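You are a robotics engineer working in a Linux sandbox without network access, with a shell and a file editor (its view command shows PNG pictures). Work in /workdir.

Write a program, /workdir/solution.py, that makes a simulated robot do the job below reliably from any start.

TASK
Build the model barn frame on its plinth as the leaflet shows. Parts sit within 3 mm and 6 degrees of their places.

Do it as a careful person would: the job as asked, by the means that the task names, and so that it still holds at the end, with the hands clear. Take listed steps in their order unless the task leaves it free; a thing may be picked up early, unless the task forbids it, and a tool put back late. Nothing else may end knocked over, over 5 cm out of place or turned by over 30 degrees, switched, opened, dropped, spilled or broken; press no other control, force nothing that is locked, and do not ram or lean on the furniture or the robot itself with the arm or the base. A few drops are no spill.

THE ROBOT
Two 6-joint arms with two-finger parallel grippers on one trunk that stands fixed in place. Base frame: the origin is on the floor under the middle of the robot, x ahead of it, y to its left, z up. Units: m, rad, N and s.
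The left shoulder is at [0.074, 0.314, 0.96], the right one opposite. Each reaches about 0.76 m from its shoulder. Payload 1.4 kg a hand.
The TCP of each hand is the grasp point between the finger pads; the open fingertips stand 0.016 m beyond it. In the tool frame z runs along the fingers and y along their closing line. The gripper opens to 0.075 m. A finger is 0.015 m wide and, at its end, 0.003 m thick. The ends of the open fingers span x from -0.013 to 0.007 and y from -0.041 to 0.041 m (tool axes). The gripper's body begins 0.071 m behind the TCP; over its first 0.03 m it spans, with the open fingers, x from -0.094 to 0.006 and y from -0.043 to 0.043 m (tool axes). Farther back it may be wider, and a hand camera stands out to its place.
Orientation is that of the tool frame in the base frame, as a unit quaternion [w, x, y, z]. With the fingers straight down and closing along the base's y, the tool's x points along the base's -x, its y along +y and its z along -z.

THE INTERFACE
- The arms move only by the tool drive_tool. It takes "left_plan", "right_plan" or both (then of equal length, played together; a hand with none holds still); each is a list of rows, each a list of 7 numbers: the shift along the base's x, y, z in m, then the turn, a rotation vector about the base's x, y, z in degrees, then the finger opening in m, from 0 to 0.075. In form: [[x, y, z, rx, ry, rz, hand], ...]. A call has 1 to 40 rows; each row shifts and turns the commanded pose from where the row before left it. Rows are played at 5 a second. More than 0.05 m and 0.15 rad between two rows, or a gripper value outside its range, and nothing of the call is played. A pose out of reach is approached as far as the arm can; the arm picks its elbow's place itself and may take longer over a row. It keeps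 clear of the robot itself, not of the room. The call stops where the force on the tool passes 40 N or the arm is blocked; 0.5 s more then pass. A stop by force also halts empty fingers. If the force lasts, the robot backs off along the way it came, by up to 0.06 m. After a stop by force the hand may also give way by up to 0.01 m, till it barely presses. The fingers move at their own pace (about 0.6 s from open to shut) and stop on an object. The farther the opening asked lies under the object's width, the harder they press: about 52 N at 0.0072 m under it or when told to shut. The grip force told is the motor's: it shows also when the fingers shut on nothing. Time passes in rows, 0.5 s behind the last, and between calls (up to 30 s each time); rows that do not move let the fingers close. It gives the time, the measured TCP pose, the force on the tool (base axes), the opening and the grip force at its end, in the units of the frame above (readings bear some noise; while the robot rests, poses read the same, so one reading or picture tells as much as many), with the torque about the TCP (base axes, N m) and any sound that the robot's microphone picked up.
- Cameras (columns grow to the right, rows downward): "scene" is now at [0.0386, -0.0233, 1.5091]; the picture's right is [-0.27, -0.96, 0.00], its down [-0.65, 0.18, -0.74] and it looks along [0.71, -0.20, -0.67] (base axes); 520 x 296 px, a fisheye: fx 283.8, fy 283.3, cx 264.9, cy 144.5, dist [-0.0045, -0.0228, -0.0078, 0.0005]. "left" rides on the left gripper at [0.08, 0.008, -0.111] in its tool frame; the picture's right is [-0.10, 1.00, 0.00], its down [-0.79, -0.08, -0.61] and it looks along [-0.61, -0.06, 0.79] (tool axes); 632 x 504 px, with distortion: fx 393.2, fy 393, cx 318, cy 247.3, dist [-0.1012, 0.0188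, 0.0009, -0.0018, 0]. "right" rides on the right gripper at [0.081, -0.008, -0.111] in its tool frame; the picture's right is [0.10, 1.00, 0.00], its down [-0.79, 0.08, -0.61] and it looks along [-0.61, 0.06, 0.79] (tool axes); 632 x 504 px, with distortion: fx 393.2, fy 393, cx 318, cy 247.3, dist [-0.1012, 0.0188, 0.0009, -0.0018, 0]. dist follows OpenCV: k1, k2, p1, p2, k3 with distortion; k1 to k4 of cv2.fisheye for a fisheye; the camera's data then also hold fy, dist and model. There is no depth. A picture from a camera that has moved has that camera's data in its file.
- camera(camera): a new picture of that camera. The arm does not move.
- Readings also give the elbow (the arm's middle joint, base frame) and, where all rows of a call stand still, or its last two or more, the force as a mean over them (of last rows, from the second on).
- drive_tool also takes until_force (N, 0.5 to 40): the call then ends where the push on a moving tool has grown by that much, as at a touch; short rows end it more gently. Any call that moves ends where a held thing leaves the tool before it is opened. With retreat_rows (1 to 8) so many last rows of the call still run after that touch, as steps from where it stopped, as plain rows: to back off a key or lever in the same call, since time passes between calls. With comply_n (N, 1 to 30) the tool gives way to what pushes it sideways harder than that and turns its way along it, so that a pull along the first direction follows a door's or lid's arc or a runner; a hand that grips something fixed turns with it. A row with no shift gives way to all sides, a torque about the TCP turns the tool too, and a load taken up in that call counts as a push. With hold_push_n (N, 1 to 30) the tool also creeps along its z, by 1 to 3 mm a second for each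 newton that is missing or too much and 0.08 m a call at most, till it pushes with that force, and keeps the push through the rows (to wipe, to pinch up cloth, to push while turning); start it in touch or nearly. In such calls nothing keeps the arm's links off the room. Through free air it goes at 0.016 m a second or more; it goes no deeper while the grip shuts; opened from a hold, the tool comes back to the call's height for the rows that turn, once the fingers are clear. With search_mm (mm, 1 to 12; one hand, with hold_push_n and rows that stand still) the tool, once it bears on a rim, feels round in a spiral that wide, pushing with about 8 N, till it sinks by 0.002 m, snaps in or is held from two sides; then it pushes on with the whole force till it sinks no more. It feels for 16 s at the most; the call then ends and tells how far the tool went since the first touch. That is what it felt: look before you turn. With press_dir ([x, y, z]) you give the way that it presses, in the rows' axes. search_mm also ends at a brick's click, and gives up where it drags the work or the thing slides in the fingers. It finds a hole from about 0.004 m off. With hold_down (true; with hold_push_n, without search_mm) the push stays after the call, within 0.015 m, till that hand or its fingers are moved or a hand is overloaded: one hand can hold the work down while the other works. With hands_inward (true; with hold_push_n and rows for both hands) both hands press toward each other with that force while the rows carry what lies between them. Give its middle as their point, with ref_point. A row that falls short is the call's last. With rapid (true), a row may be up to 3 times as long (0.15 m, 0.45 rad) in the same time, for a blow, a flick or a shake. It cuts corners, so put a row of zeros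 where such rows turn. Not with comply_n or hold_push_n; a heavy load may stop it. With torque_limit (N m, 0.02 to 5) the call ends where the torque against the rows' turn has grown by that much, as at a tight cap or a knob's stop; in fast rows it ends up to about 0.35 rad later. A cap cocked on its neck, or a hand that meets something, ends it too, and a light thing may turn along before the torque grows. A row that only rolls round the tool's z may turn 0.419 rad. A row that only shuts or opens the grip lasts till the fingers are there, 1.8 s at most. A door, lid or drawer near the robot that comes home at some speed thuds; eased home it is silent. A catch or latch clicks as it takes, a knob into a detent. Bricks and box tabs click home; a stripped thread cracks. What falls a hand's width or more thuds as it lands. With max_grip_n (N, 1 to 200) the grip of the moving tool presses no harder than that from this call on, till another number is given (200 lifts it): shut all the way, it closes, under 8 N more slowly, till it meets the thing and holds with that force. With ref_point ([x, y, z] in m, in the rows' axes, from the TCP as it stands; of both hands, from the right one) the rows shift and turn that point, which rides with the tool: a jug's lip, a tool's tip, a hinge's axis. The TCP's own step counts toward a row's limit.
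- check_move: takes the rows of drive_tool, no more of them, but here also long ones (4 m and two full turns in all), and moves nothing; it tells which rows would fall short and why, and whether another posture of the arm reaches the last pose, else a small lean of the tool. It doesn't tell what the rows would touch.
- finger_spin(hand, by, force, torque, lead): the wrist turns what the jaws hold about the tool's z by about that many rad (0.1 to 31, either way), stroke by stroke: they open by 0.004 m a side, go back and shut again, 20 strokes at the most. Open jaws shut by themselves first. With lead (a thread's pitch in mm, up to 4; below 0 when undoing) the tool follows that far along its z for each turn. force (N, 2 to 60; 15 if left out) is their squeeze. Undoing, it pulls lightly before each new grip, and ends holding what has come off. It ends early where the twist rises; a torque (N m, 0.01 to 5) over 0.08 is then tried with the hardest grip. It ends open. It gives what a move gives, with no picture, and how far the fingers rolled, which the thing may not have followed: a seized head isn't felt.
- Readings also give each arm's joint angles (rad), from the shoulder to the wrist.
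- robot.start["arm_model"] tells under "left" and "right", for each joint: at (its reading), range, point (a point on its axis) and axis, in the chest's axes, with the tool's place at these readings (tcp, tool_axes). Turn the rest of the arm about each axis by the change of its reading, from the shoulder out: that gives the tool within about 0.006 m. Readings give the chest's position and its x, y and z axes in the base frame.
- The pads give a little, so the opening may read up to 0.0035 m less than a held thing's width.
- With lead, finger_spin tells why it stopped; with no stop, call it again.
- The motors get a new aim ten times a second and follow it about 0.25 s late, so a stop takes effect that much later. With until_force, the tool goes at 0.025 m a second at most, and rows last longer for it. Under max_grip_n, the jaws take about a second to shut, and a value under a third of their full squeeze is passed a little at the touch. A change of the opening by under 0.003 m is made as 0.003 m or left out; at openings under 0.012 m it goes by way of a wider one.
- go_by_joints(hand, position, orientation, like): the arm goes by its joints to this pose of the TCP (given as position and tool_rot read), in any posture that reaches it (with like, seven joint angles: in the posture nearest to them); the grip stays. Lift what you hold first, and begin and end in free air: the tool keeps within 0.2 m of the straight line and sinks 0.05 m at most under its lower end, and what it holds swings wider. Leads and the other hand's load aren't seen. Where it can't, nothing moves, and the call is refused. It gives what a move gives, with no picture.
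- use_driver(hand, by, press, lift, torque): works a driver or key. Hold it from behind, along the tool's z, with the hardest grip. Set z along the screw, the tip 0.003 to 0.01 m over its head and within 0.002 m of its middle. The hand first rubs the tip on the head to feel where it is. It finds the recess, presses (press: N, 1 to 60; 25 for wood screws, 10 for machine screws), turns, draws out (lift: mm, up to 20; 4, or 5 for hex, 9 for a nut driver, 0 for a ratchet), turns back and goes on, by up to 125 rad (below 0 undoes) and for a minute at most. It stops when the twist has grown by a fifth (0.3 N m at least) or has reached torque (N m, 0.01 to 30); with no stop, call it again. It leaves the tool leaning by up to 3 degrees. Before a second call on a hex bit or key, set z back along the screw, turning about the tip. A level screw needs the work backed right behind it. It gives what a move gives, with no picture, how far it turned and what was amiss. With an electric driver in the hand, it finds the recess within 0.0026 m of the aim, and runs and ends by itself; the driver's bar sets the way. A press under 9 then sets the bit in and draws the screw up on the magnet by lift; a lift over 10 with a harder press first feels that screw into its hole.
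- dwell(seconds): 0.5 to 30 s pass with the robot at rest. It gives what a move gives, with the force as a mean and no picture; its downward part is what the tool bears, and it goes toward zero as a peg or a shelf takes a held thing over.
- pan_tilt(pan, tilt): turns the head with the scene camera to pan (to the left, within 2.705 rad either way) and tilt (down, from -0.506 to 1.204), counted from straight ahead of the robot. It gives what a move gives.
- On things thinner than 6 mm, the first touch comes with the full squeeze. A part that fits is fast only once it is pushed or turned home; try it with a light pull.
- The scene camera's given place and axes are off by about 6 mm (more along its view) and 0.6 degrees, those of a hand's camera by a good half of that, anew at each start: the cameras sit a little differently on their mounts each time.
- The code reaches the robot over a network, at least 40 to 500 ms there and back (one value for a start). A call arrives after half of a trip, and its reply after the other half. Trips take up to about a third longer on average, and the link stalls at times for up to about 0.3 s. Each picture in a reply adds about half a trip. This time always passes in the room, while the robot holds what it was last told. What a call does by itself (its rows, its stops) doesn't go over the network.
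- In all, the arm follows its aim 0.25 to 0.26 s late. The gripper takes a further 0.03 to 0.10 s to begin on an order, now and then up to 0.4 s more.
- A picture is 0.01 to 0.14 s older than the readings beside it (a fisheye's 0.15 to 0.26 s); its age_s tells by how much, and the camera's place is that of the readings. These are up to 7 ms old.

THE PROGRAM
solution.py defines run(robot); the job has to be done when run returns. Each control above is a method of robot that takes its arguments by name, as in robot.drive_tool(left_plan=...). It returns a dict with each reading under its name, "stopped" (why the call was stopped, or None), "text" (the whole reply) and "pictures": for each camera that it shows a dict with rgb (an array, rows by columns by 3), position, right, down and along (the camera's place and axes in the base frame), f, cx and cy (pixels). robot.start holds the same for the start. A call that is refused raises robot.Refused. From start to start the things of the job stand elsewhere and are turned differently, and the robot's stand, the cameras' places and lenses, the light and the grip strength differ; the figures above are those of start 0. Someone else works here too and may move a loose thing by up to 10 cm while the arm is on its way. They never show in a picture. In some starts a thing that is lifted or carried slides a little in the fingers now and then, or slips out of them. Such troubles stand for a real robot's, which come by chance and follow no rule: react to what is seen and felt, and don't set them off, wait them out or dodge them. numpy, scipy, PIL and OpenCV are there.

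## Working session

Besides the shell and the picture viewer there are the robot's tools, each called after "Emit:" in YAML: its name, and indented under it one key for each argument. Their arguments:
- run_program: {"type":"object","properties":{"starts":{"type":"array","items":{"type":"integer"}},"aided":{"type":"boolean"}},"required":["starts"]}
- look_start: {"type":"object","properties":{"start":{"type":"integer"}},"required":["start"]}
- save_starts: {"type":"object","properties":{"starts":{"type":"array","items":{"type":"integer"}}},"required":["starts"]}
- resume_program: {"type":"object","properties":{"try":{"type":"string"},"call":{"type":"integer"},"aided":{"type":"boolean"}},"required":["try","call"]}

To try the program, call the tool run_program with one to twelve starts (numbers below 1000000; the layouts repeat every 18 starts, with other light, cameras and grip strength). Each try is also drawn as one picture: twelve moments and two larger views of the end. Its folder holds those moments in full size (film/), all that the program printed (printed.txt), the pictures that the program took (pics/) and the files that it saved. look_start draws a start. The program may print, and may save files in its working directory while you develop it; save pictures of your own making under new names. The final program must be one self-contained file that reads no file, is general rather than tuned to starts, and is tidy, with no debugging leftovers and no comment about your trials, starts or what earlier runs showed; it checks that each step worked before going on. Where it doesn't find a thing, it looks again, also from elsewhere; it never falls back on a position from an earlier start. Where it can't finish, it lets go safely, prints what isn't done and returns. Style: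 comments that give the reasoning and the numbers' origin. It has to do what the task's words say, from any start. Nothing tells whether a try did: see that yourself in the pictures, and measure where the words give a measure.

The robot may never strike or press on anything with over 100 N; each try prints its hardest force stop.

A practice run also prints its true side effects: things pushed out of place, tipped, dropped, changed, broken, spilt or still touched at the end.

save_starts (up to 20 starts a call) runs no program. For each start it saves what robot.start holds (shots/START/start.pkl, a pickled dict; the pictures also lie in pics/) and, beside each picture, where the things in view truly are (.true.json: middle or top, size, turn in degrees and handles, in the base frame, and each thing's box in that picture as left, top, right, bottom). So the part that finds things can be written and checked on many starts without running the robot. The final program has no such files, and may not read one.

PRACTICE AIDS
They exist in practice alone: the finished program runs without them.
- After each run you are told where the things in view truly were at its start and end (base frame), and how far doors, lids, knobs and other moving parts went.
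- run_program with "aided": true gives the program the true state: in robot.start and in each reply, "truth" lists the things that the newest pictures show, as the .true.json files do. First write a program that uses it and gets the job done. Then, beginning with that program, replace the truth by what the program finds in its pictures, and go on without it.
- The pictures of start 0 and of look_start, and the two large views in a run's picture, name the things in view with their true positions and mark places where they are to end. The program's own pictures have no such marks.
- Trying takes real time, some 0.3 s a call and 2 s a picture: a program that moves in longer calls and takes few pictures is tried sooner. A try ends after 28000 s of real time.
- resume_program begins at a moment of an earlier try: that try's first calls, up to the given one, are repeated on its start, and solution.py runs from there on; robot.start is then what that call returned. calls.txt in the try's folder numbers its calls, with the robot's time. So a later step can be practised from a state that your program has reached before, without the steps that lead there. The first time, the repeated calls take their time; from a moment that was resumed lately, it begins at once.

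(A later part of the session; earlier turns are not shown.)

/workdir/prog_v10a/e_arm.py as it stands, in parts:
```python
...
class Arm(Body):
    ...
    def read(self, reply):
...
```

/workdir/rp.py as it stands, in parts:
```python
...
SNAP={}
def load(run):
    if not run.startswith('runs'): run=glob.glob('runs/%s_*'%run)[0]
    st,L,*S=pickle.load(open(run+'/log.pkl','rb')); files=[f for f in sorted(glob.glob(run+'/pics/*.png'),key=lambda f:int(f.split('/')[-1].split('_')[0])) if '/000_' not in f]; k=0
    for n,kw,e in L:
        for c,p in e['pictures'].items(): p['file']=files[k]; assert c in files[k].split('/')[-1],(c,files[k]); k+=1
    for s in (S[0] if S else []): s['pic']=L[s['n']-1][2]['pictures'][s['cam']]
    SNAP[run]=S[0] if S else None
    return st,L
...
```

Emit:
run_program:
  starts: [421,422,423,424,425,426,427,428,429,430,431,432]
  aided: true

```text
start 421: the program ran to its end; ended at 963 s after 416 calls; force stops 0; side effects: barn purlin is still touched; picture: runs/029_start421/film.png
truly, at the start (base frame, m): barn plinth middle [0.61, 0.012, 0.755], turned -89.0 degrees; barn post middle [0.437, 0.32, 0.805], turned -94.0 degrees; barn post middle [0.433, 0.265, 0.805], turned -94.0 degrees; barn post middle [0.428, 0.211, 0.805], turned -94.0 degrees; barn post middle [0.485, 0.317, 0.805], turned -94.0 degrees; barn post middle [0.481, 0.262, 0.805], turned -94.0 degrees; barn post middle [0.476, 0.207, 0.805], turned -94.0 degrees; wall plate middle [0.547, -0.167, 0.762], turned 1.0 degrees; wall plate middle [0.548, -0.211, 0.762], turned 1.0 degrees; roof truss middle [0.544, 0.257, 0.782], turned -94.0 degrees; roof truss middle [0.599, 0.252, 0.782], turned -94.0 degrees; roof truss middle [0.654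, 0.248, 0.782], turned -94.0 degrees; roof purlin middle [0.548, -0.253, 0.765], turned 1.0 degrees; roof purlin middle [0.549, -0.293, 0.765], turned 1.0 degrees; ridge beam middle [0.549, -0.334, 0.768], turned 1.0 degrees; roof lantern middle [0.475, -0.438, 0.754], turned 1.0 degrees
truly, at the end (base frame, m): barn plinth middle [0.444, 0.022, 0.755], turned -96.0 degrees; barn post middle [0.492, 0.017, 0.811], turned 84.0 degrees; barn post middle [0.482, -0.079, 0.811], turned -96.0 degrees; barn post middle [0.386, -0.069, 0.811], turned -96.0 degrees; barn post middle [0.396, 0.027, 0.811], turned -96.0 degrees; barn post middle [0.502, 0.112, 0.811], turned -96.0 degrees; barn post middle [0.406, 0.122, 0.811], turned 84.0 degrees; wall plate middle [0.396, 0.026, 0.855], turned 84.0 degrees; wall plate middle [0.492, 0.017, 0.855], turned 84.0 degrees; roof truss middle [0.434, -0.074, 0.894], turned 174.0 degrees; roof truss middle [0.444, 0.022, 0.894], turned 174.0 degrees; roof truss middle [0.454, 0.117, 0.894], turned 174.0 degrees; roof purlin middle [0.193, -0.42, 1.006], turned -2.0 degrees; roof purlin middle [0.482, 0.019, 0.902], turned 84.0 degrees; ridge beam middle [0.549, -0.334, 0.768], turned 1.0 degrees; roof lantern middle [0.475, -0.438, 0.754], turned 1.0 degrees
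!at 414 the purlin is not where it was
!at 415 no hand can bring the purlin to its place
!at 415 no hand can bring the purlin to its place
!at 415 no hand can bring the purlin to its place
!at 415 no hand can bring the purlin to its place
!at 415 no hand can bring the purlin to its place
!at 415 no hand can bring the purlin to its place
!at 415 no hand can bring the purlin to its place
!at 415 no hand can bring the purlin to its place
!at 415 no hand can bring the purlin to its place
!at 415 no hand can bring the purlin to its place
!at 415 no hand can bring the purlin to its place
!at 415 no hand can bring the purlin to its place
!at 415 no hand can bring the purlin to its place
!at 415 no hand can bring the purlin to its place
...21
!at 415 no hand can bring the purlin to its place
Not finished: too much has gone wrong. Not in place: 1 x purlin, 1 x ridge, 1 x lantern
calls 416 pics 152 legs 14 cpu 108

start 422: the program ran to its end; ended at 1146 s after 431 calls; force stops 0; side effects: none; picture: runs/029_start422/film.png
truly, at the start (base frame, m): barn plinth middle [0.474, 0.109, 0.755], turned -81.0 degrees; barn post middle [0.328, 0.408, 0.805], turned -85.0 degrees; barn post middle [0.333, 0.353, 0.805], turned -85.0 degrees; barn post middle [0.337, 0.298, 0.805], turned -85.0 degrees; barn post middle [0.376, 0.412, 0.805], turned -85.0 degrees; barn post middle [0.38, 0.357, 0.805], turned -85.0 degrees; barn post middle [0.385, 0.302, 0.805], turned -85.0 degrees; wall plate middle [0.41, -0.068, 0.762], turned 4.0 degrees; wall plate middle [0.412, -0.112, 0.762], turned 4.0 degrees; roof truss middle [0.444, 0.362, 0.782], turned -85.0 degrees; roof truss middle [0.499, 0.367, 0.782], turned -85.0 degrees; roof truss middle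 [0.554, 0.372, 0.782], turned -85.0 degrees; roof purlin middle [0.415, -0.154, 0.765], turned 4.0 degrees; roof purlin middle [0.418, -0.194, 0.765], turned 4.0 degrees; ridge beam middle [0.472, -0.257, 0.763], turned -18.0 degrees; roof lantern middle [0.334, -0.292, 0.772], turned -86.0 degrees
truly, at the end (base frame, m): barn plinth middle [0.338, 0.096, 0.755], turned -88.0 degrees; barn post middle [0.293, -0.001, 0.811], turned -178.0 degrees; barn post middle [0.386, 0.098, 0.811], turned 92.0 degrees; barn post middle [0.389, 0.002, 0.811], turned -88.0 degrees; barn post middle [0.286, 0.191, 0.811], turned 92.0 degrees; barn post middle [0.29, 0.095, 0.811], turned 92.0 degrees; barn post middle [0.382, 0.194, 0.811], turned -88.0 degrees; wall plate middle [0.29, 0.095, 0.855], turned 92.0 degrees; wall plate middle [0.386, 0.098, 0.855], turned 92.0 degrees; roof truss middle [0.341, 0.0, 0.894], turned -178.0 degrees; roof truss middle [0.338, 0.097, 0.894], turned -178.0 degrees; roof truss middle [0.334, 0.193, 0.894], turned -178.0 degrees; roof purlin middle [0.3, 0.095, 0.902], turned 92.0 degrees; roof purlin middle [0.376, 0.099, 0.902], turned 92.0 degrees; ridge beam middle [0.338, 0.096, 0.931], turned 92.0 degrees; roof lantern middle [0.338, 0.096, 0.957], turned 92.0 degrees
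The frame is built.
calls 431 pics 154 legs 16 cpu 97

start 423: the program ran to its end; ended at 1257 s after 469 calls; force stops 0; side effects: none; picture: runs/029_start423/film.png
truly, at the start (base frame, m): barn plinth middle [0.477, 0.015, 0.755], turned -91.0 degrees; barn post middle [0.331, 0.309, 0.805], turned -90.0 degrees; barn post middle [0.331, 0.254, 0.805], turned -90.0 degrees; barn post middle [0.331, 0.199, 0.805], turned -90.0 degrees; barn post middle [0.379, 0.309, 0.805], turned -90.0 degrees; barn post middle [0.379, 0.254, 0.805], turned -90.0 degrees; barn post middle [0.379, 0.199, 0.805], turned -90.0 degrees; wall plate middle [0.44, -0.164, 0.762], turned 0.0 degrees; wall plate middle [0.44, -0.208, 0.762], turned 0.0 degrees; roof truss middle [0.443, 0.254, 0.782], turned -90.0 degrees; roof truss middle [0.498, 0.254, 0.782], turned -90.0 degrees; roof truss middle [0.553, 0.254, 0.782], turned -90.0 degrees; roof purlin middle [0.44, -0.25, 0.765], turned 0.0 degrees; roof purlin middle [0.44, -0.29, 0.765], turned 0.0 degrees; ridge beam middle [0.44, -0.331, 0.768], turned 0.0 degrees; roof lantern middle [0.431, -0.382, 0.772], turned 124.0 degrees
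truly, at the end (base frame, m): barn plinth middle [0.335, 0.02, 0.755], turned -90.0 degrees; barn post middle [0.288, -0.076, 0.811], turned -180.0 degrees; barn post middle [0.384, -0.076, 0.811], turned -90.0 degrees; barn post middle [0.383, 0.02, 0.811], turned -90.0 degrees; barn post middle [0.383, 0.117, 0.811], turned 90.0 degrees; barn post middle [0.287, 0.02, 0.811], turned 0.0 degrees; barn post middle [0.287, 0.116, 0.811], turned -90.0 degrees; wall plate middle [0.287, 0.02, 0.855], turned 90.0 degrees; wall plate middle [0.384, 0.02, 0.855], turned 90.0 degrees; roof truss middle [0.335, -0.076, 0.894], turned 180.0 degrees; roof truss middle [0.335, 0.02, 0.894], turned -180.0 degrees; roof truss middle [0.334, 0.117, 0.894], turned -180.0 degrees; roof purlin middle [0.297, 0.02, 0.902], turned 90.0 degrees; roof purlin middle [0.373, 0.02, 0.902], turned 90.0 degrees; ridge beam middle [0.335, 0.021, 0.931], turned 90.0 degrees; roof lantern middle [0.335, 0.021, 0.957], turned -90.0 degrees
!at 21 the plinth is not where it was
!verified 33 plinth [411.1  34.1 739.6] yaw -90 up [0. 0. 1.] (6.1s)
The frame is built.
calls 469 pics 176 legs 17 cpu 110

start 424: the program ran to its end; ended at 1146 s after 448 calls; force stops 0; side effects: none; picture: runs/029_start424/film.png
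truly, at the start (base frame, m): barn plinth middle [0.592, 0.012, 0.755], turned -105.0 degrees; barn post middle [0.428, 0.315, 0.805], turned -90.0 degrees; barn post middle [0.428, 0.26, 0.805], turned -90.0 degrees; barn post middle [0.428, 0.205, 0.805], turned -90.0 degrees; barn post middle [0.476, 0.315, 0.805], turned -90.0 degrees; barn post middle [0.476, 0.26, 0.805], turned -90.0 degrees; barn post middle [0.476, 0.205, 0.805], turned -90.0 degrees; wall plate middle [0.54, -0.164, 0.762], turned 0.0 degrees; wall plate middle [0.54, -0.208, 0.762], turned 0.0 degrees; roof truss middle [0.54, 0.26, 0.782], turned -90.0 degrees; roof truss middle [0.595, 0.26, 0.782], turned -90.0 degrees; roof truss middle [0.65, 0.26, 0.782], turned -90.0 degrees; roof purlin middle [0.54, -0.25, 0.765], turned 0.0 degrees; roof purlin middle [0.54, -0.29, 0.765], turned 0.0 degrees; ridge beam middle [0.589, -0.352, 0.759], turned 180.0 degrees; roof lantern middle [0.565, -0.398, 0.772], turned -127.0 degrees
truly, at the end (base frame, m): barn plinth middle [0.442, -0.007, 0.755], turned -90.0 degrees; barn post middle [0.49, -0.102, 0.811], turned -90.0 degrees; barn post middle [0.49, -0.006, 0.811], turned -90.0 degrees; barn post middle [0.394, -0.103, 0.811], turned -180.0 degrees; barn post middle [0.49, 0.09, 0.811], turned -90.0 degrees; barn post middle [0.394, -0.007, 0.811], turned -90.0 degrees; barn post middle [0.394, 0.089, 0.811], turned -90.0 degrees; wall plate middle [0.394, -0.007, 0.855], turned 90.0 degrees; wall plate middle [0.49, -0.006, 0.855], turned 90.0 degrees; roof truss middle [0.443, -0.103, 0.894], turned -180.0 degrees; roof truss middle [0.442, -0.007, 0.894], turned -180.0 degrees; roof truss middle [0.442, 0.09, 0.894], turned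 -179.0 degrees; roof purlin middle [0.404, -0.007, 0.902], turned 90.0 degrees; roof purlin middle [0.48, -0.007, 0.902], turned 90.0 degrees; ridge beam middle [0.442, -0.007, 0.931], turned -90.0 degrees; roof lantern middle [0.443, -0.008, 0.957], turned -90.0 degrees
!verified 303 lantern [ 563.9 -397.7  748.1] yaw -127 up [-0. -0.  1.] (0.8s)
!verified 333 lantern [ 563.9 -397.8  748.1] yaw -127 up [ 0. -0.  1.] (0.7s)
The frame is built.
calls 448 pics 165 legs 16 cpu 98

start 425: the program ran to its end; ended at 943 s after 414 calls; force stops 0; side effects: none; picture: runs/029_start425/film.png
truly, at the start (base frame, m): barn plinth middle [0.487, 0.061, 0.755], turned -83.0 degrees; barn post middle [0.328, 0.365, 0.805], turned -90.0 degrees; barn post middle [0.328, 0.31, 0.805], turned -90.0 degrees; barn post middle [0.328, 0.255, 0.805], turned -90.0 degrees; barn post middle [0.376, 0.365, 0.805], turned -90.0 degrees; barn post middle [0.376, 0.31, 0.805], turned -90.0 degrees; barn post middle [0.376, 0.255, 0.805], turned -90.0 degrees; wall plate middle [0.44, -0.114, 0.762], turned 0.0 degrees; wall plate middle [0.44, -0.158, 0.762], turned 0.0 degrees; roof truss middle [0.44, 0.31, 0.782], turned -90.0 degrees; roof truss middle [0.495, 0.31, 0.782], turned -90.0 degrees; roof truss middle [0.55, 0.31, 0.782], turned -90.0 degrees; roof purlin middle [0.44, -0.2, 0.765], turned 0.0 degrees; roof purlin middle [0.44, -0.24, 0.765], turned 0.0 degrees; ridge beam middle [0.489, -0.312, 0.759], turned 22.0 degrees; roof lantern middle [0.306, -0.389, 0.754], turned 76.0 degrees
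truly, at the end (base frame, m): barn plinth middle [0.34, 0.045, 0.755], turned -91.0 degrees; barn post middle [0.388, 0.044, 0.811], turned 89.0 degrees; barn post middle [0.387, -0.052, 0.811], turned 179.0 degrees; barn post middle [0.291, -0.051, 0.811], turned -1.0 degrees; barn post middle [0.293, 0.141, 0.811], turned 89.0 degrees; barn post middle [0.389, 0.14, 0.811], turned -91.0 degrees; barn post middle [0.292, 0.045, 0.811], turned -1.0 degrees; wall plate middle [0.292, 0.045, 0.855], turned 89.0 degrees; wall plate middle [0.388, 0.044, 0.855], turned 89.0 degrees; roof truss middle [0.339, -0.051, 0.894], turned 180.0 degrees; roof truss middle [0.34, 0.045, 0.894], turned 179.0 degrees; roof truss middle [0.341, 0.141, 0.894], turned 180.0 degrees; roof purlin middle [0.302, 0.045, 0.902], turned 90.0 degrees; roof purlin middle [0.378, 0.045, 0.902], turned 89.0 degrees; ridge beam middle [0.34, 0.044, 0.931], turned 89.0 degrees; roof lantern middle [0.34, 0.044, 0.957], turned -90.0 degrees
!verified 55 purlin [ 440.  -243.1  756.4] yaw 1 up [-0.  0.  1.] (2.2s)
!at 386 there is no free path
The frame is built.
calls 414 pics 153 legs 17 cpu 98

start 426: the program ran to its end; ended at 1199 s after 519 calls; force stops 0; side effects: none; picture: runs/029_start426/film.png
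truly, at the start (base frame, m): barn plinth middle [0.515, 0.014, 0.755], turned -94.0 degrees; barn post middle [0.385, 0.317, 0.805], turned -87.0 degrees; barn post middle [0.388, 0.263, 0.805], turned -87.0 degrees; barn post middle [0.39, 0.208, 0.805], turned -87.0 degrees; barn post middle [0.433, 0.32, 0.805], turned -87.0 degrees; barn post middle [0.435, 0.265, 0.805], turned -87.0 degrees; barn post middle [0.438, 0.21, 0.805], turned -87.0 degrees; wall plate middle [0.484, -0.166, 0.762], turned -3.0 degrees; wall plate middle [0.481, -0.21, 0.762], turned -3.0 degrees; roof truss middle [0.499, 0.268, 0.782], turned -87.0 degrees; roof truss middle [0.554, 0.271, 0.782], turned -87.0 degrees; roof truss middle [0.609, 0.274, 0.782], turned -87.0 degrees; roof purlin middle [0.478, -0.252, 0.765], turned -3.0 degrees; roof purlin middle [0.476, -0.292, 0.765], turned -3.0 degrees; ridge beam middle [0.474, -0.333, 0.768], turned -3.0 degrees; roof lantern middle [0.471, -0.437, 0.754], turned 32.0 degrees
truly, at the end (base frame, m): barn plinth middle [0.397, 0.002, 0.755], turned -94.0 degrees; barn post middle [0.438, -0.097, 0.811], turned -94.0 degrees; barn post middle [0.445, -0.002, 0.811], turned -94.0 degrees; barn post middle [0.342, -0.091, 0.811], turned 176.0 degrees; barn post middle [0.452, 0.094, 0.811], turned 86.0 degrees; barn post middle [0.349, 0.005, 0.811], turned -94.0 degrees; barn post middle [0.356, 0.101, 0.811], turned -94.0 degrees; wall plate middle [0.349, 0.005, 0.855], turned 86.0 degrees; wall plate middle [0.445, -0.002, 0.855], turned 86.0 degrees; roof truss middle [0.391, -0.094, 0.894], turned 176.0 degrees; roof truss middle [0.398, 0.002, 0.894], turned 176.0 degrees; roof truss middle [0.404, 0.098, 0.894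], turned 176.0 degrees; roof purlin middle [0.36, 0.005, 0.902], turned 86.0 degrees; roof purlin middle [0.436, 0.0, 0.902], turned 86.0 degrees; ridge beam middle [0.398, 0.002, 0.931], turned 86.0 degrees; roof lantern middle [0.398, 0.001, 0.957], turned 86.0 degrees
The frame is built.
calls 519 pics 191 legs 17 cpu 105

start 427: the program ran to its end; ended at 1314 s after 538 calls; force stops 0; side effects: none; picture: runs/029_start427/film.png
truly, at the start (base frame, m): barn plinth middle [0.471, 0.072, 0.755], turned -91.0 degrees; barn post middle [0.343, 0.36, 0.805], turned -91.0 degrees; barn post middle [0.342, 0.305, 0.805], turned -91.0 degrees; barn post middle [0.341, 0.25, 0.805], turned -91.0 degrees; barn post middle [0.391, 0.359, 0.805], turned -91.0 degrees; barn post middle [0.39, 0.304, 0.805], turned -91.0 degrees; barn post middle [0.389, 0.249, 0.805], turned -91.0 degrees; wall plate middle [0.44, -0.114, 0.762], turned 0.0 degrees; wall plate middle [0.44, -0.158, 0.762], turned 0.0 degrees; roof truss middle [0.454, 0.303, 0.782], turned -91.0 degrees; roof truss middle [0.509, 0.302, 0.782], turned -91.0 degrees; roof truss middle [0.564, 0.301, 0.782], turned -91.0 degrees; roof purlin middle [0.44, -0.2, 0.765], turned 0.0 degrees; roof purlin middle [0.44, -0.24, 0.765], turned 0.0 degrees; ridge beam middle [0.44, -0.281, 0.768], turned 0.0 degrees; roof lantern middle [0.262, -0.359, 0.754], turned 113.0 degrees
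truly, at the end (base frame, m): barn plinth middle [0.329, 0.055, 0.755], turned -90.0 degrees; barn post middle [0.377, 0.055, 0.811], turned 90.0 degrees; barn post middle [0.377, -0.042, 0.811], turned 180.0 degrees; barn post middle [0.281, -0.041, 0.811], turned 0.0 degrees; barn post middle [0.281, 0.151, 0.811], turned 90.0 degrees; barn post middle [0.377, 0.151, 0.811], turned 90.0 degrees; barn post middle [0.281, 0.055, 0.811], turned 0.0 degrees; wall plate middle [0.281, 0.055, 0.855], turned 90.0 degrees; wall plate middle [0.378, 0.054, 0.855], turned 90.0 degrees; roof truss middle [0.329, -0.041, 0.894], turned 180.0 degrees; roof truss middle [0.329, 0.055, 0.894], turned -180.0 degrees; roof truss middle [0.329, 0.151, 0.894], turned 180.0 degrees; roof purlin middle [0.291, 0.055, 0.902], turned 90.0 degrees; roof purlin middle [0.367, 0.055, 0.902], turned 90.0 degrees; ridge beam middle [0.329, 0.054, 0.931], turned 90.0 degrees; roof lantern middle [0.329, 0.054, 0.957], turned -89.0 degrees
The frame is built.
calls 538 pics 194 legs 17 cpu 118

start 428: the program ran to its end; ended at 1017 s after 479 calls; force stops 0; side effects: none; picture: runs/029_start428/film.png
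truly, at the start (base frame, m): barn plinth middle [0.471, 0.12, 0.755], turned -84.0 degrees; barn post middle [0.328, 0.415, 0.805], turned -90.0 degrees; barn post middle [0.328, 0.36, 0.805], turned -90.0 degrees; barn post middle [0.328, 0.305, 0.805], turned -90.0 degrees; barn post middle [0.376, 0.415, 0.805], turned -90.0 degrees; barn post middle [0.376, 0.36, 0.805], turned -90.0 degrees; barn post middle [0.376, 0.305, 0.805], turned -90.0 degrees; wall plate middle [0.44, -0.064, 0.762], turned 0.0 degrees; wall plate middle [0.44, -0.108, 0.762], turned 0.0 degrees; roof truss middle [0.44, 0.36, 0.782], turned -90.0 degrees; roof truss middle [0.495, 0.36, 0.782], turned -90.0 degrees; roof truss middle [0.55, 0.36, 0.782], turned -90.0 degrees; roof purlin middle [0.44, -0.15, 0.765], turned 0.0 degrees; roof purlin middle [0.44, -0.19, 0.765], turned 0.0 degrees; ridge beam middle [0.44, -0.231, 0.768], turned 0.0 degrees; roof lantern middle [0.491, -0.283, 0.772], turned -152.0 degrees
truly, at the end (base frame, m): barn plinth middle [0.333, 0.094, 0.755], turned -91.0 degrees; barn post middle [0.283, -0.001, 0.811], turned 179.0 degrees; barn post middle [0.381, 0.093, 0.811], turned 89.0 degrees; barn post middle [0.379, -0.003, 0.811], turned -91.0 degrees; barn post middle [0.287, 0.191, 0.811], turned 89.0 degrees; barn post middle [0.285, 0.095, 0.811], turned 88.0 degrees; barn post middle [0.383, 0.189, 0.811], turned 89.0 degrees; wall plate middle [0.285, 0.095, 0.855], turned 89.0 degrees; wall plate middle [0.381, 0.093, 0.855], turned 89.0 degrees; roof truss middle [0.331, -0.001, 0.894], turned 179.0 degrees; roof truss middle [0.334, 0.095, 0.894], turned 179.0 degrees; roof truss middle [0.336, 0.191, 0.894], turned 179.0 degrees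; roof purlin middle [0.296, 0.095, 0.902], turned 89.0 degrees; roof purlin middle [0.371, 0.093, 0.902], turned 89.0 degrees; ridge beam middle [0.334, 0.093, 0.931], turned 89.0 degrees; roof lantern middle [0.334, 0.093, 0.957], turned -91.0 degrees
The frame is built.
calls 479 pics 175 legs 16 cpu 101

start 429: the program ran to its end; ended at 1061 s after 445 calls; force stops 0; side effects: none; picture: runs/029_start429/film.png
truly, at the start (base frame, m): barn plinth middle [0.508, 0.06, 0.755], turned 172.0 degrees; barn post middle [0.39, 0.365, 0.805], turned -94.0 degrees; barn post middle [0.386, 0.31, 0.805], turned -94.0 degrees; barn post middle [0.381, 0.256, 0.805], turned -94.0 degrees; barn post middle [0.438, 0.362, 0.805], turned -94.0 degrees; barn post middle [0.433, 0.307, 0.805], turned -94.0 degrees; barn post middle [0.429, 0.252, 0.805], turned -94.0 degrees; wall plate middle [0.478, -0.115, 0.762], turned 5.0 degrees; wall plate middle [0.482, -0.158, 0.762], turned 5.0 degrees; roof truss middle [0.497, 0.302, 0.782], turned -94.0 degrees; roof truss middle [0.552, 0.298, 0.782], turned -94.0 degrees; roof truss middle [0.607, 0.294, 0.782], turned -94.0 degrees; roof purlin middle [0.477, -0.19, 0.765], turned -177.0 degrees; roof purlin middle [0.49, -0.24, 0.765], turned 5.0 degrees; ridge beam middle [0.494, -0.281, 0.768], turned 5.0 degrees; roof lantern middle [0.419, -0.388, 0.754], turned 14.0 degrees
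truly, at the end (base frame, m): barn plinth middle [0.392, 0.048, 0.755], turned 88.0 degrees; barn post middle [0.34, -0.047, 0.811], turned 178.0 degrees; barn post middle [0.436, -0.05, 0.811], turned -92.0 degrees; barn post middle [0.44, 0.046, 0.811], turned -92.0 degrees; barn post middle [0.347, 0.145, 0.811], turned -92.0 degrees; barn post middle [0.344, 0.049, 0.811], turned -92.0 degrees; barn post middle [0.443, 0.142, 0.811], turned -92.0 degrees; wall plate middle [0.344, 0.049, 0.855], turned 88.0 degrees; wall plate middle [0.44, 0.046, 0.855], turned 88.0 degrees; roof truss middle [0.389, -0.048, 0.894], turned 178.0 degrees; roof truss middle [0.392, 0.048, 0.894], turned 178.0 degrees; roof truss middle [0.395, 0.144, 0.894], turned 178.0 degrees; roof purlin middle [0.43, 0.047, 0.902], turned -92.0 degrees; roof purlin middle [0.354, 0.049, 0.902], turned 88.0 degrees; ridge beam middle [0.392, 0.047, 0.931], turned 88.0 degrees; roof lantern middle [0.392, 0.046, 0.957], turned 88.0 degrees
The frame is built.
calls 445 pics 159 legs 16 cpu 92

start 430: the program ran to its end; ended at 1038 s after 451 calls; force stops 0; side effects: none; picture: runs/029_start430/film.png
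truly, at the start (base frame, m): barn plinth middle [0.494, 0.166, 0.755], turned -98.0 degrees; barn post middle [0.328, 0.465, 0.805], turned -90.0 degrees; barn post middle [0.328, 0.41, 0.805], turned -90.0 degrees; barn post middle [0.328, 0.355, 0.805], turned -90.0 degrees; barn post middle [0.376, 0.465, 0.805], turned -90.0 degrees; barn post middle [0.376, 0.41, 0.805], turned -90.0 degrees; barn post middle [0.376, 0.355, 0.805], turned -90.0 degrees; wall plate middle [0.422, -0.011, 0.762], turned -2.0 degrees; wall plate middle [0.421, -0.055, 0.762], turned -2.0 degrees; roof truss middle [0.44, 0.41, 0.782], turned -90.0 degrees; roof truss middle [0.495, 0.41, 0.782], turned -90.0 degrees; roof truss middle [0.55, 0.41, 0.782], turned -90.0 degrees; roof purlin middle [0.419, -0.097, 0.765], turned -2.0 degrees; roof purlin middle [0.418, -0.137, 0.765], turned -2.0 degrees; ridge beam middle [0.436, -0.262, 0.751], turned 178.0 degrees; roof lantern middle [0.477, -0.223, 0.772], turned 144.0 degrees
truly, at the end (base frame, m): barn plinth middle [0.352, 0.163, 0.755], turned -98.0 degrees; barn post middle [0.413, 0.251, 0.811], turned 82.0 degrees; barn post middle [0.4, 0.156, 0.811], turned 82.0 degrees; barn post middle [0.387, 0.061, 0.811], turned 82.0 degrees; barn post middle [0.318, 0.264, 0.811], turned 82.0 degrees; barn post middle [0.305, 0.169, 0.811], turned 82.0 degrees; barn post middle [0.292, 0.074, 0.811], turned 82.0 degrees; wall plate middle [0.4, 0.156, 0.855], turned -98.0 degrees; wall plate middle [0.305, 0.169, 0.855], turned -98.0 degrees; roof truss middle [0.34, 0.068, 0.894], turned 172.0 degrees; roof truss middle [0.353, 0.163, 0.894], turned 172.0 degrees; roof truss middle [0.365, 0.258, 0.894], turned 173.0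 degrees; roof purlin middle [0.315, 0.167, 0.902], turned -98.0 degrees; roof purlin middle [0.39, 0.156, 0.902], turned 82.0 degrees; ridge beam middle [0.353, 0.162, 0.931], turned -98.0 degrees; roof lantern middle [0.353, 0.162, 0.957], turned -97.0 degrees
The frame is built.
calls 451 pics 166 legs 16 cpu 99

start 431: the program ran to its end; ended at 1051 s after 448 calls; force stops 0; side effects: none; picture: runs/029_start431/film.png
truly, at the start (base frame, m): barn plinth middle [0.453, 0.129, 0.755], turned 27.0 degrees; barn post middle [0.33, 0.421, 0.805], turned -88.0 degrees; barn post middle [0.332, 0.366, 0.805], turned -88.0 degrees; barn post middle [0.334, 0.311, 0.805], turned -88.0 degrees; barn post middle [0.378, 0.423, 0.805], turned -88.0 degrees; barn post middle [0.38, 0.368, 0.805], turned -88.0 degrees; barn post middle [0.382, 0.313, 0.805], turned -88.0 degrees; wall plate middle [0.464, -0.062, 0.762], turned -6.0 degrees; wall plate middle [0.459, -0.106, 0.762], turned -6.0 degrees; roof truss middle [0.444, 0.37, 0.782], turned -88.0 degrees; roof truss middle [0.499, 0.372, 0.782], turned -88.0 degrees; roof truss middle [0.554, 0.374, 0.782], turned -88.0 degrees; roof purlin middle [0.454, -0.148, 0.765], turned -6.0 degrees; roof purlin middle [0.45, -0.188, 0.765], turned -6.0 degrees; ridge beam middle [0.502, -0.241, 0.764], turned 170.0 degrees; roof lantern middle [0.383, -0.283, 0.772], turned -101.0 degrees
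truly, at the end (base frame, m): barn plinth middle [0.367, 0.11, 0.755], turned 78.0 degrees; barn post middle [0.433, 0.194, 0.811], turned 78.0 degrees; barn post middle [0.414, 0.1, 0.811], turned 79.0 degrees; barn post middle [0.394, 0.006, 0.811], turned -102.0 degrees; barn post middle [0.339, 0.213, 0.811], turned 78.0 degrees; barn post middle [0.32, 0.119, 0.811], turned 78.0 degrees; barn post middle [0.3, 0.025, 0.811], turned -102.0 degrees; wall plate middle [0.32, 0.119, 0.855], turned 79.0 degrees; roof truss middle [0.348, 0.016, 0.894], turned 168.0 degrees; roof truss middle [0.367, 0.11, 0.894], turned 168.0 degrees; roof truss middle [0.386, 0.204, 0.894], turned 169.0 degrees; roof purlin middle [0.33, 0.117, 0.902], turned 79.0 degrees; roof purlin middle [0.405, 0.102, 0.902], turned 78.0 degrees; ridge beam middle [0.367, 0.109, 0.931], turned -101.0 degrees; roof lantern middle [0.367, 0.11, 0.957], turned -101.0 degrees; post and truss board middle [0.444, 0.37, 0.752], turned -88.0 degrees
The frame is built.
calls 448 pics 162 legs 16 cpu 99

start 432: the program ran to its end; ended at 1015 s after 413 calls; force stops 0; side effects: none; picture: runs/029_start432/film.png
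truly, at the start (base frame, m): barn plinth middle [0.561, 0.108, 0.755], turned -97.0 degrees; barn post middle [0.432, 0.42, 0.805], turned -90.0 degrees; barn post middle [0.432, 0.365, 0.805], turned -90.0 degrees; barn post middle [0.432, 0.31, 0.805], turned -90.0 degrees; barn post middle [0.48, 0.42, 0.805], turned -90.0 degrees; barn post middle [0.48, 0.365, 0.805], turned -90.0 degrees; barn post middle [0.48, 0.31, 0.805], turned -90.0 degrees; wall plate middle [0.547, -0.069, 0.762], turned -4.0 degrees; wall plate middle [0.544, -0.112, 0.762], turned -4.0 degrees; roof truss middle [0.544, 0.365, 0.782], turned -90.0 degrees; roof truss middle [0.599, 0.365, 0.782], turned -90.0 degrees; roof truss middle [0.654, 0.364, 0.782], turned -90.0 degrees; roof purlin middle [0.542, -0.154, 0.765], turned -4.0 degrees; roof purlin middle [0.539, -0.194, 0.765], turned -4.0 degrees; ridge beam middle [0.537, -0.235, 0.768], turned -4.0 degrees; roof lantern middle [0.405, -0.279, 0.772], turned 14.0 degrees
truly, at the end (base frame, m): barn plinth middle [0.438, 0.108, 0.755], turned -90.0 degrees; barn post middle [0.391, 0.012, 0.811], turned -90.0 degrees; barn post middle [0.486, 0.109, 0.811], turned 91.0 degrees; barn post middle [0.487, 0.013, 0.811], turned -89.0 degrees; barn post middle [0.389, 0.204, 0.811], turned -89.0 degrees; barn post middle [0.39, 0.108, 0.811], turned -89.0 degrees; barn post middle [0.485, 0.204, 0.811], turned 90.0 degrees; wall plate middle [0.391, 0.108, 0.855], turned 91.0 degrees; wall plate middle [0.487, 0.108, 0.855], turned 91.0 degrees; roof truss middle [0.44, 0.012, 0.894], turned -179.0 degrees; roof truss middle [0.439, 0.109, 0.894], turned -180.0 degrees; roof truss middle [0.438, 0.204, 0.894], turned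 -180.0 degrees; roof purlin middle [0.401, 0.108, 0.902], turned 91.0 degrees; roof purlin middle [0.477, 0.109, 0.902], turned 91.0 degrees; ridge beam middle [0.439, 0.108, 0.931], turned 91.0 degrees; roof lantern middle [0.439, 0.108, 0.957], turned 90.0 degrees
The frame is built.
calls 413 pics 151 legs 16 cpu 92
```

```bash
cd /workdir; grep -n -B16 -A4 '^!at 414' runs/029_start421/log.txt | cut -c1-230; python - <<'EOF'
exec(open('rp.py').read())
st,L=load('runs/029_start421'); S=SNAP['runs/029_start421']; print([s['n'] for s in S[-8:]])
for i in range(400,416):
    n,kw,e=L[i]; print(i+1,n,np.array(e.get('right_position',0))*1e3,e.get('right_grip_width'),e.get('right_force'),e.get('stopped'),[ (t['centre'],t.get('turn')) for t in e.get('truth',[]) if 'purlin' in t['name'] and t['centre'][2]>.91] if n=='camera' else '')
EOF
```

```text
159-373 rP put   d[-0.8 -0.5 -0.2] err[-0.   1.5  8.1][-3.3  0.1 -0.3] roof[ 0.7 -1.  -0.1] slip[-1.1 -0.3 -2.7][ 0.3  4.9 -0.3] purlin:113/0.70 low plin:66/0.36
160-377 r  put   d[ 0.6 -1.  -0.2] err[ 1.7  0.4 18.9][-4.8  0.4 -0.1] slip[-0.8 -0.1 -2.7][-0.2  5.2  0. ] purlin:114/0.71 low 
161-380 r  put   d[ 0.6 -1.  -0.5] err[ 1.2 -2.2 14.8][-0.2  0.2  0.4] slip[0. 0. 0.][-0.1  0.   0. ] purlin:114/0.73 low 
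162-383 r  put   d[0.2 0.6 0.5] err[ 0.6 -0.1 15.7][ 0.4  0.3 -0.2] slip[-0.  0.  0.][-0.1  0.   0.1] purlin:113/0.73 low 
163-385 rP put   d[ 0.5 -0.9 -0.7] err[ 0.8 -0.8  2.9][-1.  -0.5  0.3] roof[ 1.8 -1.9  0.1] slip[-0.3 -0.  -0.6][-0.   1.2 -0. ] purlin:111/0.63 low 
164-387 rP put   d[-0.8 -3.7 -1.2] err[ 0.9 -0.5  2.9][-1.  -0.9  0.3] roof[ 0.8 -1.3 -0.1] slip[-0.4 -0.  -0.8][-0.   1.5 -0. ] purlin:115/0.68 low plin:115/0.25
165-391 r  put   d[ 0.6 -0.5 -0.4] err[ 1.  -0.2 15.6][-2.1  0.2  0.4] slip[-0.4 -0.1 -1.1][-0.1  2.3 -0. ] purlin:110/0.73 low 
166-394 r  put   d[ 0.5 -0.3 -0.5] err[ 0.4  0.3 16. ][-0.1  0.1  0.1] slip[-0.  0. -0.][-0.  0.  0.] purlin:113/0.72 low 
167-396 rP put   d[ 1.   0.2 -0.2] err[1.4 1.8 6.3][-3.9 -1.3  0.3] roof[ 0.8 -1.6  0.2] slip[-1.  -0.5 -2.5][ 0.7  5.  -0.8] purlin:100/0.67 low 
168-398 rP put   d[-2.7 -0.7 -0.7] err[0.2 2.2 5.1][-2.  -1.7 -1. ] roof[ 2.1 -2.2 -0.2] slip[-0.3  0.7 -1.4][1.2 3.8 0.4] purlin:108/0.73 low plat:85/0.42 plin:78/0.23
169-402 r  put   d[ 0.3 -0.3 -0.1] err[ 0.4 -2.  17.2][-6.   0.8  0.3] slip[-1.  -0.1 -2.6][-0.2  6.1 -0.2] purlin:97/0.67 low 
170-405 r  put   d[ 0.5 -0.9 -0.3] err[-0.3  0.5 16.1][-0.3  0.4 -0.1] slip[-0.  0.  0.][-0.1  0.   0. ] purlin:98/0.66 low 
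171-407 rP put   d[0.4 1.4 0.1] err[0.3 1.  5.4][-3.5 -0.4  0.3] roof[ 1.  -2.3  0.2] slip[-0.7 -0.2 -2. ][-0.2  4.4 -0.3] purlin:56/0.70 low 
172-409 rP put   d[-2.   1.8 -0.7] err[0.9 1.8 5.4][-3.5 -1.1  0.5] roof[ 2.5 -2.3 -0. ] slip[-0.9 -0.3 -2.3][-0.1  5.  -0.6] purlin:47/0.73 low 
173-413 r  put   d[ 0.2 -0.3 -0.4] err[ 1.9 -1.4 16.4][ 0.3 -0.1  0.2] slip[-0. -0. -0.][-0. -0. -0.] purlin:97/0.23 low purl:97/0.23
174-414 r  put   d[ 0.   0.  -0.1] err[ 1.9 -1.4 16.4][ 0.3 -0.1  0.2] slip[-0. -0.  0.][ 0. -0. -0.] purlin:96/0.23 low purl:96/0.23
175:!at 414 Setback: the purlin is not where it was
176-  x next_leg no hand can bring the purlin to its place
177-!at 415 Setback: no hand can bring the purlin to its place
178-  x next_leg no hand can bring the purlin to its place
179-!at 415 Setback: no hand can bring the purlin to its place
[396, 398, 402, 405, 407, 409, 413, 414]
401 drive_tool [408.3  58.4 932.3] 0.0091 [-2.1, -0.4, 2.1] None 
402 camera 0.0 None None None [([0.406, 0.025, 0.917], None)]
403 drive_tool [402.6  63.  948.5] 0.0091 [5.7, 5.3, 0.1] None 
404 drive_tool [407.6  59.  934.1] 0.0091 [-0.4, 0.6, 1.9] None 
405 camera 0.0 None None None [([0.405, 0.027, 0.916], None)]
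406 drive_tool [409.9  60.3 922.4] 0.0091 [0.8, 0.4, 4.3] None 
407 camera 0.0 None None None []
408 drive_tool [413.3  61.2 922.5] 0.0091 [1.0, 2.3, 6.7] None 
409 camera 0.0 None None None []
410 drive_tool [410.   55.6 932. ] 0.0091 [-0.9, 0.5, -3.5] None 
411 drive_tool [401.1  63.3 949.8] 0.0091 [0.1, -0.2, -3.6] None 
412 drive_tool [409.7  57.  935. ] 0.0091 [0.2, 0.4, 3.1] None 
413 camera 0.0 None None None [([0.407, 0.024, 0.92], None)]
414 camera 0.0 None None None [([0.407, 0.024, 0.92], None)]
415 drive_tool [409.3  56.1 976.3] 0.0091 [1.2, 0.7, -4.8] None 
416 drive_tool [ 215.5 -427.9  995.5] 0.0091 [3.0, -2.9, 2.5] None 
```

```bash
cd /workdir; ls runs | tail -15; wc -l prog/*.py; grep -v '^ *[0-9]' runs/029_start421/log.txt | tail -90
```

```text
028_start418
028_start419
028_start420
029_start421
029_start422
029_start423
029_start424
029_start425
029_start426
029_start427
029_start428
029_start429
029_start430
029_start431
029_start432
   136 prog/a_base.py
   186 prog/b_shapes.py
   230 prog/c_view.py
   136 prog/d_world.py
   139 prog/d_xfind.py
   203 prog/e_arm.py
   130 prog/f_plan.py
   327 prog/g_scene.py
   503 prog/j_job.py
   116 prog/z_dev.py
  2106 total
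adopt leaflet True [761.9 -16.1 740. ] yaw -0 up [ 0. -0.  1.] (0.8s)
adopt leaflet True [761.9 -16.2 740. ] yaw -0 up [ 0. -0.  1.] (0.0s)
guess tray [ 562.8 -271.1  740. ] yaw 1 up [-0. -0.  1.] (0.5s)
adopt tray True [ 563.4 -270.3  740. ] yaw 1 up [ 0. -0.  1.] (0.3s)
guess plinth [623.9  24.  740. ] yaw 91 up [-0. -0.  1.] (0.5s)
guess rack [557.4 276.2 740. ] yaw -4 up [ 0. -0.  1.] (0.5s)
guess lantern [ 477.8 -411.8  753.9] yaw 4 up [0.1 1.  0.1] (1.0s)
adopt lantern True [ 476.8 -413.   754.6] yaw 1 up [-0.  1.  0.] (0.5s)
verified lantern [ 475.6 -414.1  753.6] yaw 1 up [0. 1. 0.] (3.9s)
DRAG from [610.8  12.2 739.7] yaw 91 up [-0.  0.  1.] plinth left cost 38.6 pitch 40 open 16/16 to [440.   19.5 739.7] yaw 83 up [ 0. -0.  1.] STOP (1.1s)
DRAG from [444.9  23.2 740. ] yaw 84 up [-0. -0.  1.] none (1.1s)
LEG post left cost 13.2 pitch 40 open 16/16 to [483.1 -77.1 754. ] yaw -6 up [ 0. -0.  1.]  (0.1s)
LEG post left cost 11.2 pitch 10 open 16/16 to [492.4  18.2 754.1] yaw 84 up [-0. -0.  1.]  (0.1s)
LEG post left cost 11.2 pitch 20 open 16/16 to [386.4 -67.9 754. ] yaw -6 up [ 0. -0.  1.]  (0.1s)
LEG post left cost 10.8 pitch 0 open 16/16 to [501.1 113.6 754. ] yaw 84 up [-0. -0.  1.]  (0.1s)
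LEG post left cost 10.7 pitch 10 open 16/16 to [395.6  27.7 754. ] yaw -6 up [ 0. -0.  1.]  (0.0s)
LEG post left cost 10.5 pitch 0 open 16/16 to [405.4 123.3 754. ] yaw -96 up [0. 0. 1.]  (0.0s)
LEG plate right cost 12.9 pitch 20 open 16/16 to [491.2  18.2 850. ] yaw 84 up [-0. -0.  1.]  (0.1s)
LEG plate right cost 11.7 pitch 20 open 16/16 to [395.8  27.6 850.2] yaw 84 up [-0. -0.  1.]  (0.0s)
LEG truss left cost 13.5 pitch 40 open 16/16 to [434.1 -72.8 860.2] yaw 174 up [-0.  0.  1.]  (0.1s)
LEG truss left cost 12.4 pitch 30 open 16/16 to [443.7  22.7 860.2] yaw 174 up [-0.  0.  1.]  (0.0s)
LEG truss left cost 13.4 pitch 40 open 16/16 to [453.4 118.  860.3] yaw 174 up [-0.  0.  1.]  (0.0s)
LEG purlin right cost 13.2 pitch 30 open 16/16 to [481.6  18.6 894.3] yaw 84 up [-0. -0.  1.]  (0.1s)
LEG purlin right cost 12.0 pitch 30 open 16/16 to [406.   26.3 894.3] yaw 84 up [-0. -0.  1.]  (0.0s)
!at 414 Setback: the purlin is not where it was
  x next_leg no hand can bring the purlin to its place
!at 415 Setback: no hand can bring the purlin to its place
  x next_leg no hand can bring the purlin to its place
!at 415 Setback: no hand can bring the purlin to its place
  x next_leg no hand can bring the purlin to its place
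!at 415 Setback: no hand can bring the purlin to its place
  x next_leg no hand can bring the purlin to its place
!at 415 Setback: no hand can bring the purlin to its place
  x next_leg no hand can bring the purlin to its place
!at 415 Setback: no hand can bring the purlin to its place
  x next_leg no hand can bring the purlin to its place
!at 415 Setback: no hand can bring the purlin to its place
  x next_leg no hand can bring the purlin to its place
!at 415 Setback: no hand can bring the purlin to its place
  x next_leg no hand can bring the purlin to its place
!at 415 Setback: no hand can bring the purlin to its place
  x next_leg no hand can bring the purlin to its place
!at 415 Setback: no hand can bring the purlin to its place
  x next_leg no hand can bring the purlin to its place
!at 415 Setback: no hand can bring the purlin to its place
  x next_leg no hand can bring the purlin to its place
!at 415 Setback: no hand can bring the purlin to its place
  x next_leg no hand can bring the purlin to its place
!at 415 Setback: no hand can bring the purlin to its place
  x next_leg no hand can bring the purlin to its place
!at 415 Setback: no hand can bring the purlin to its place
  x next_leg no hand can bring the purlin to its place
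!at 415 Setback: no hand can bring the purlin to its place
  x next_leg no hand can bring the purlin to its place
!at 415 Setback: no hand can bring the purlin to its place
  x next_leg no hand can bring the purlin to its place
!at 415 Setback: no hand can bring the purlin to its place
  x next_leg no hand can bring the purlin to its place
!at 415 Setback: no hand can bring the purlin to its place
  x next_leg no hand can bring the purlin to its place
!at 415 Setback: no hand can bring the purlin to its place
  x next_leg no hand can bring the purlin to its place
!at 415 Setback: no hand can bring the purlin to its place
Not finished: too much has gone wrong. Not in place: 1 x purlin, 1 x ridge, 1 x lantern
```

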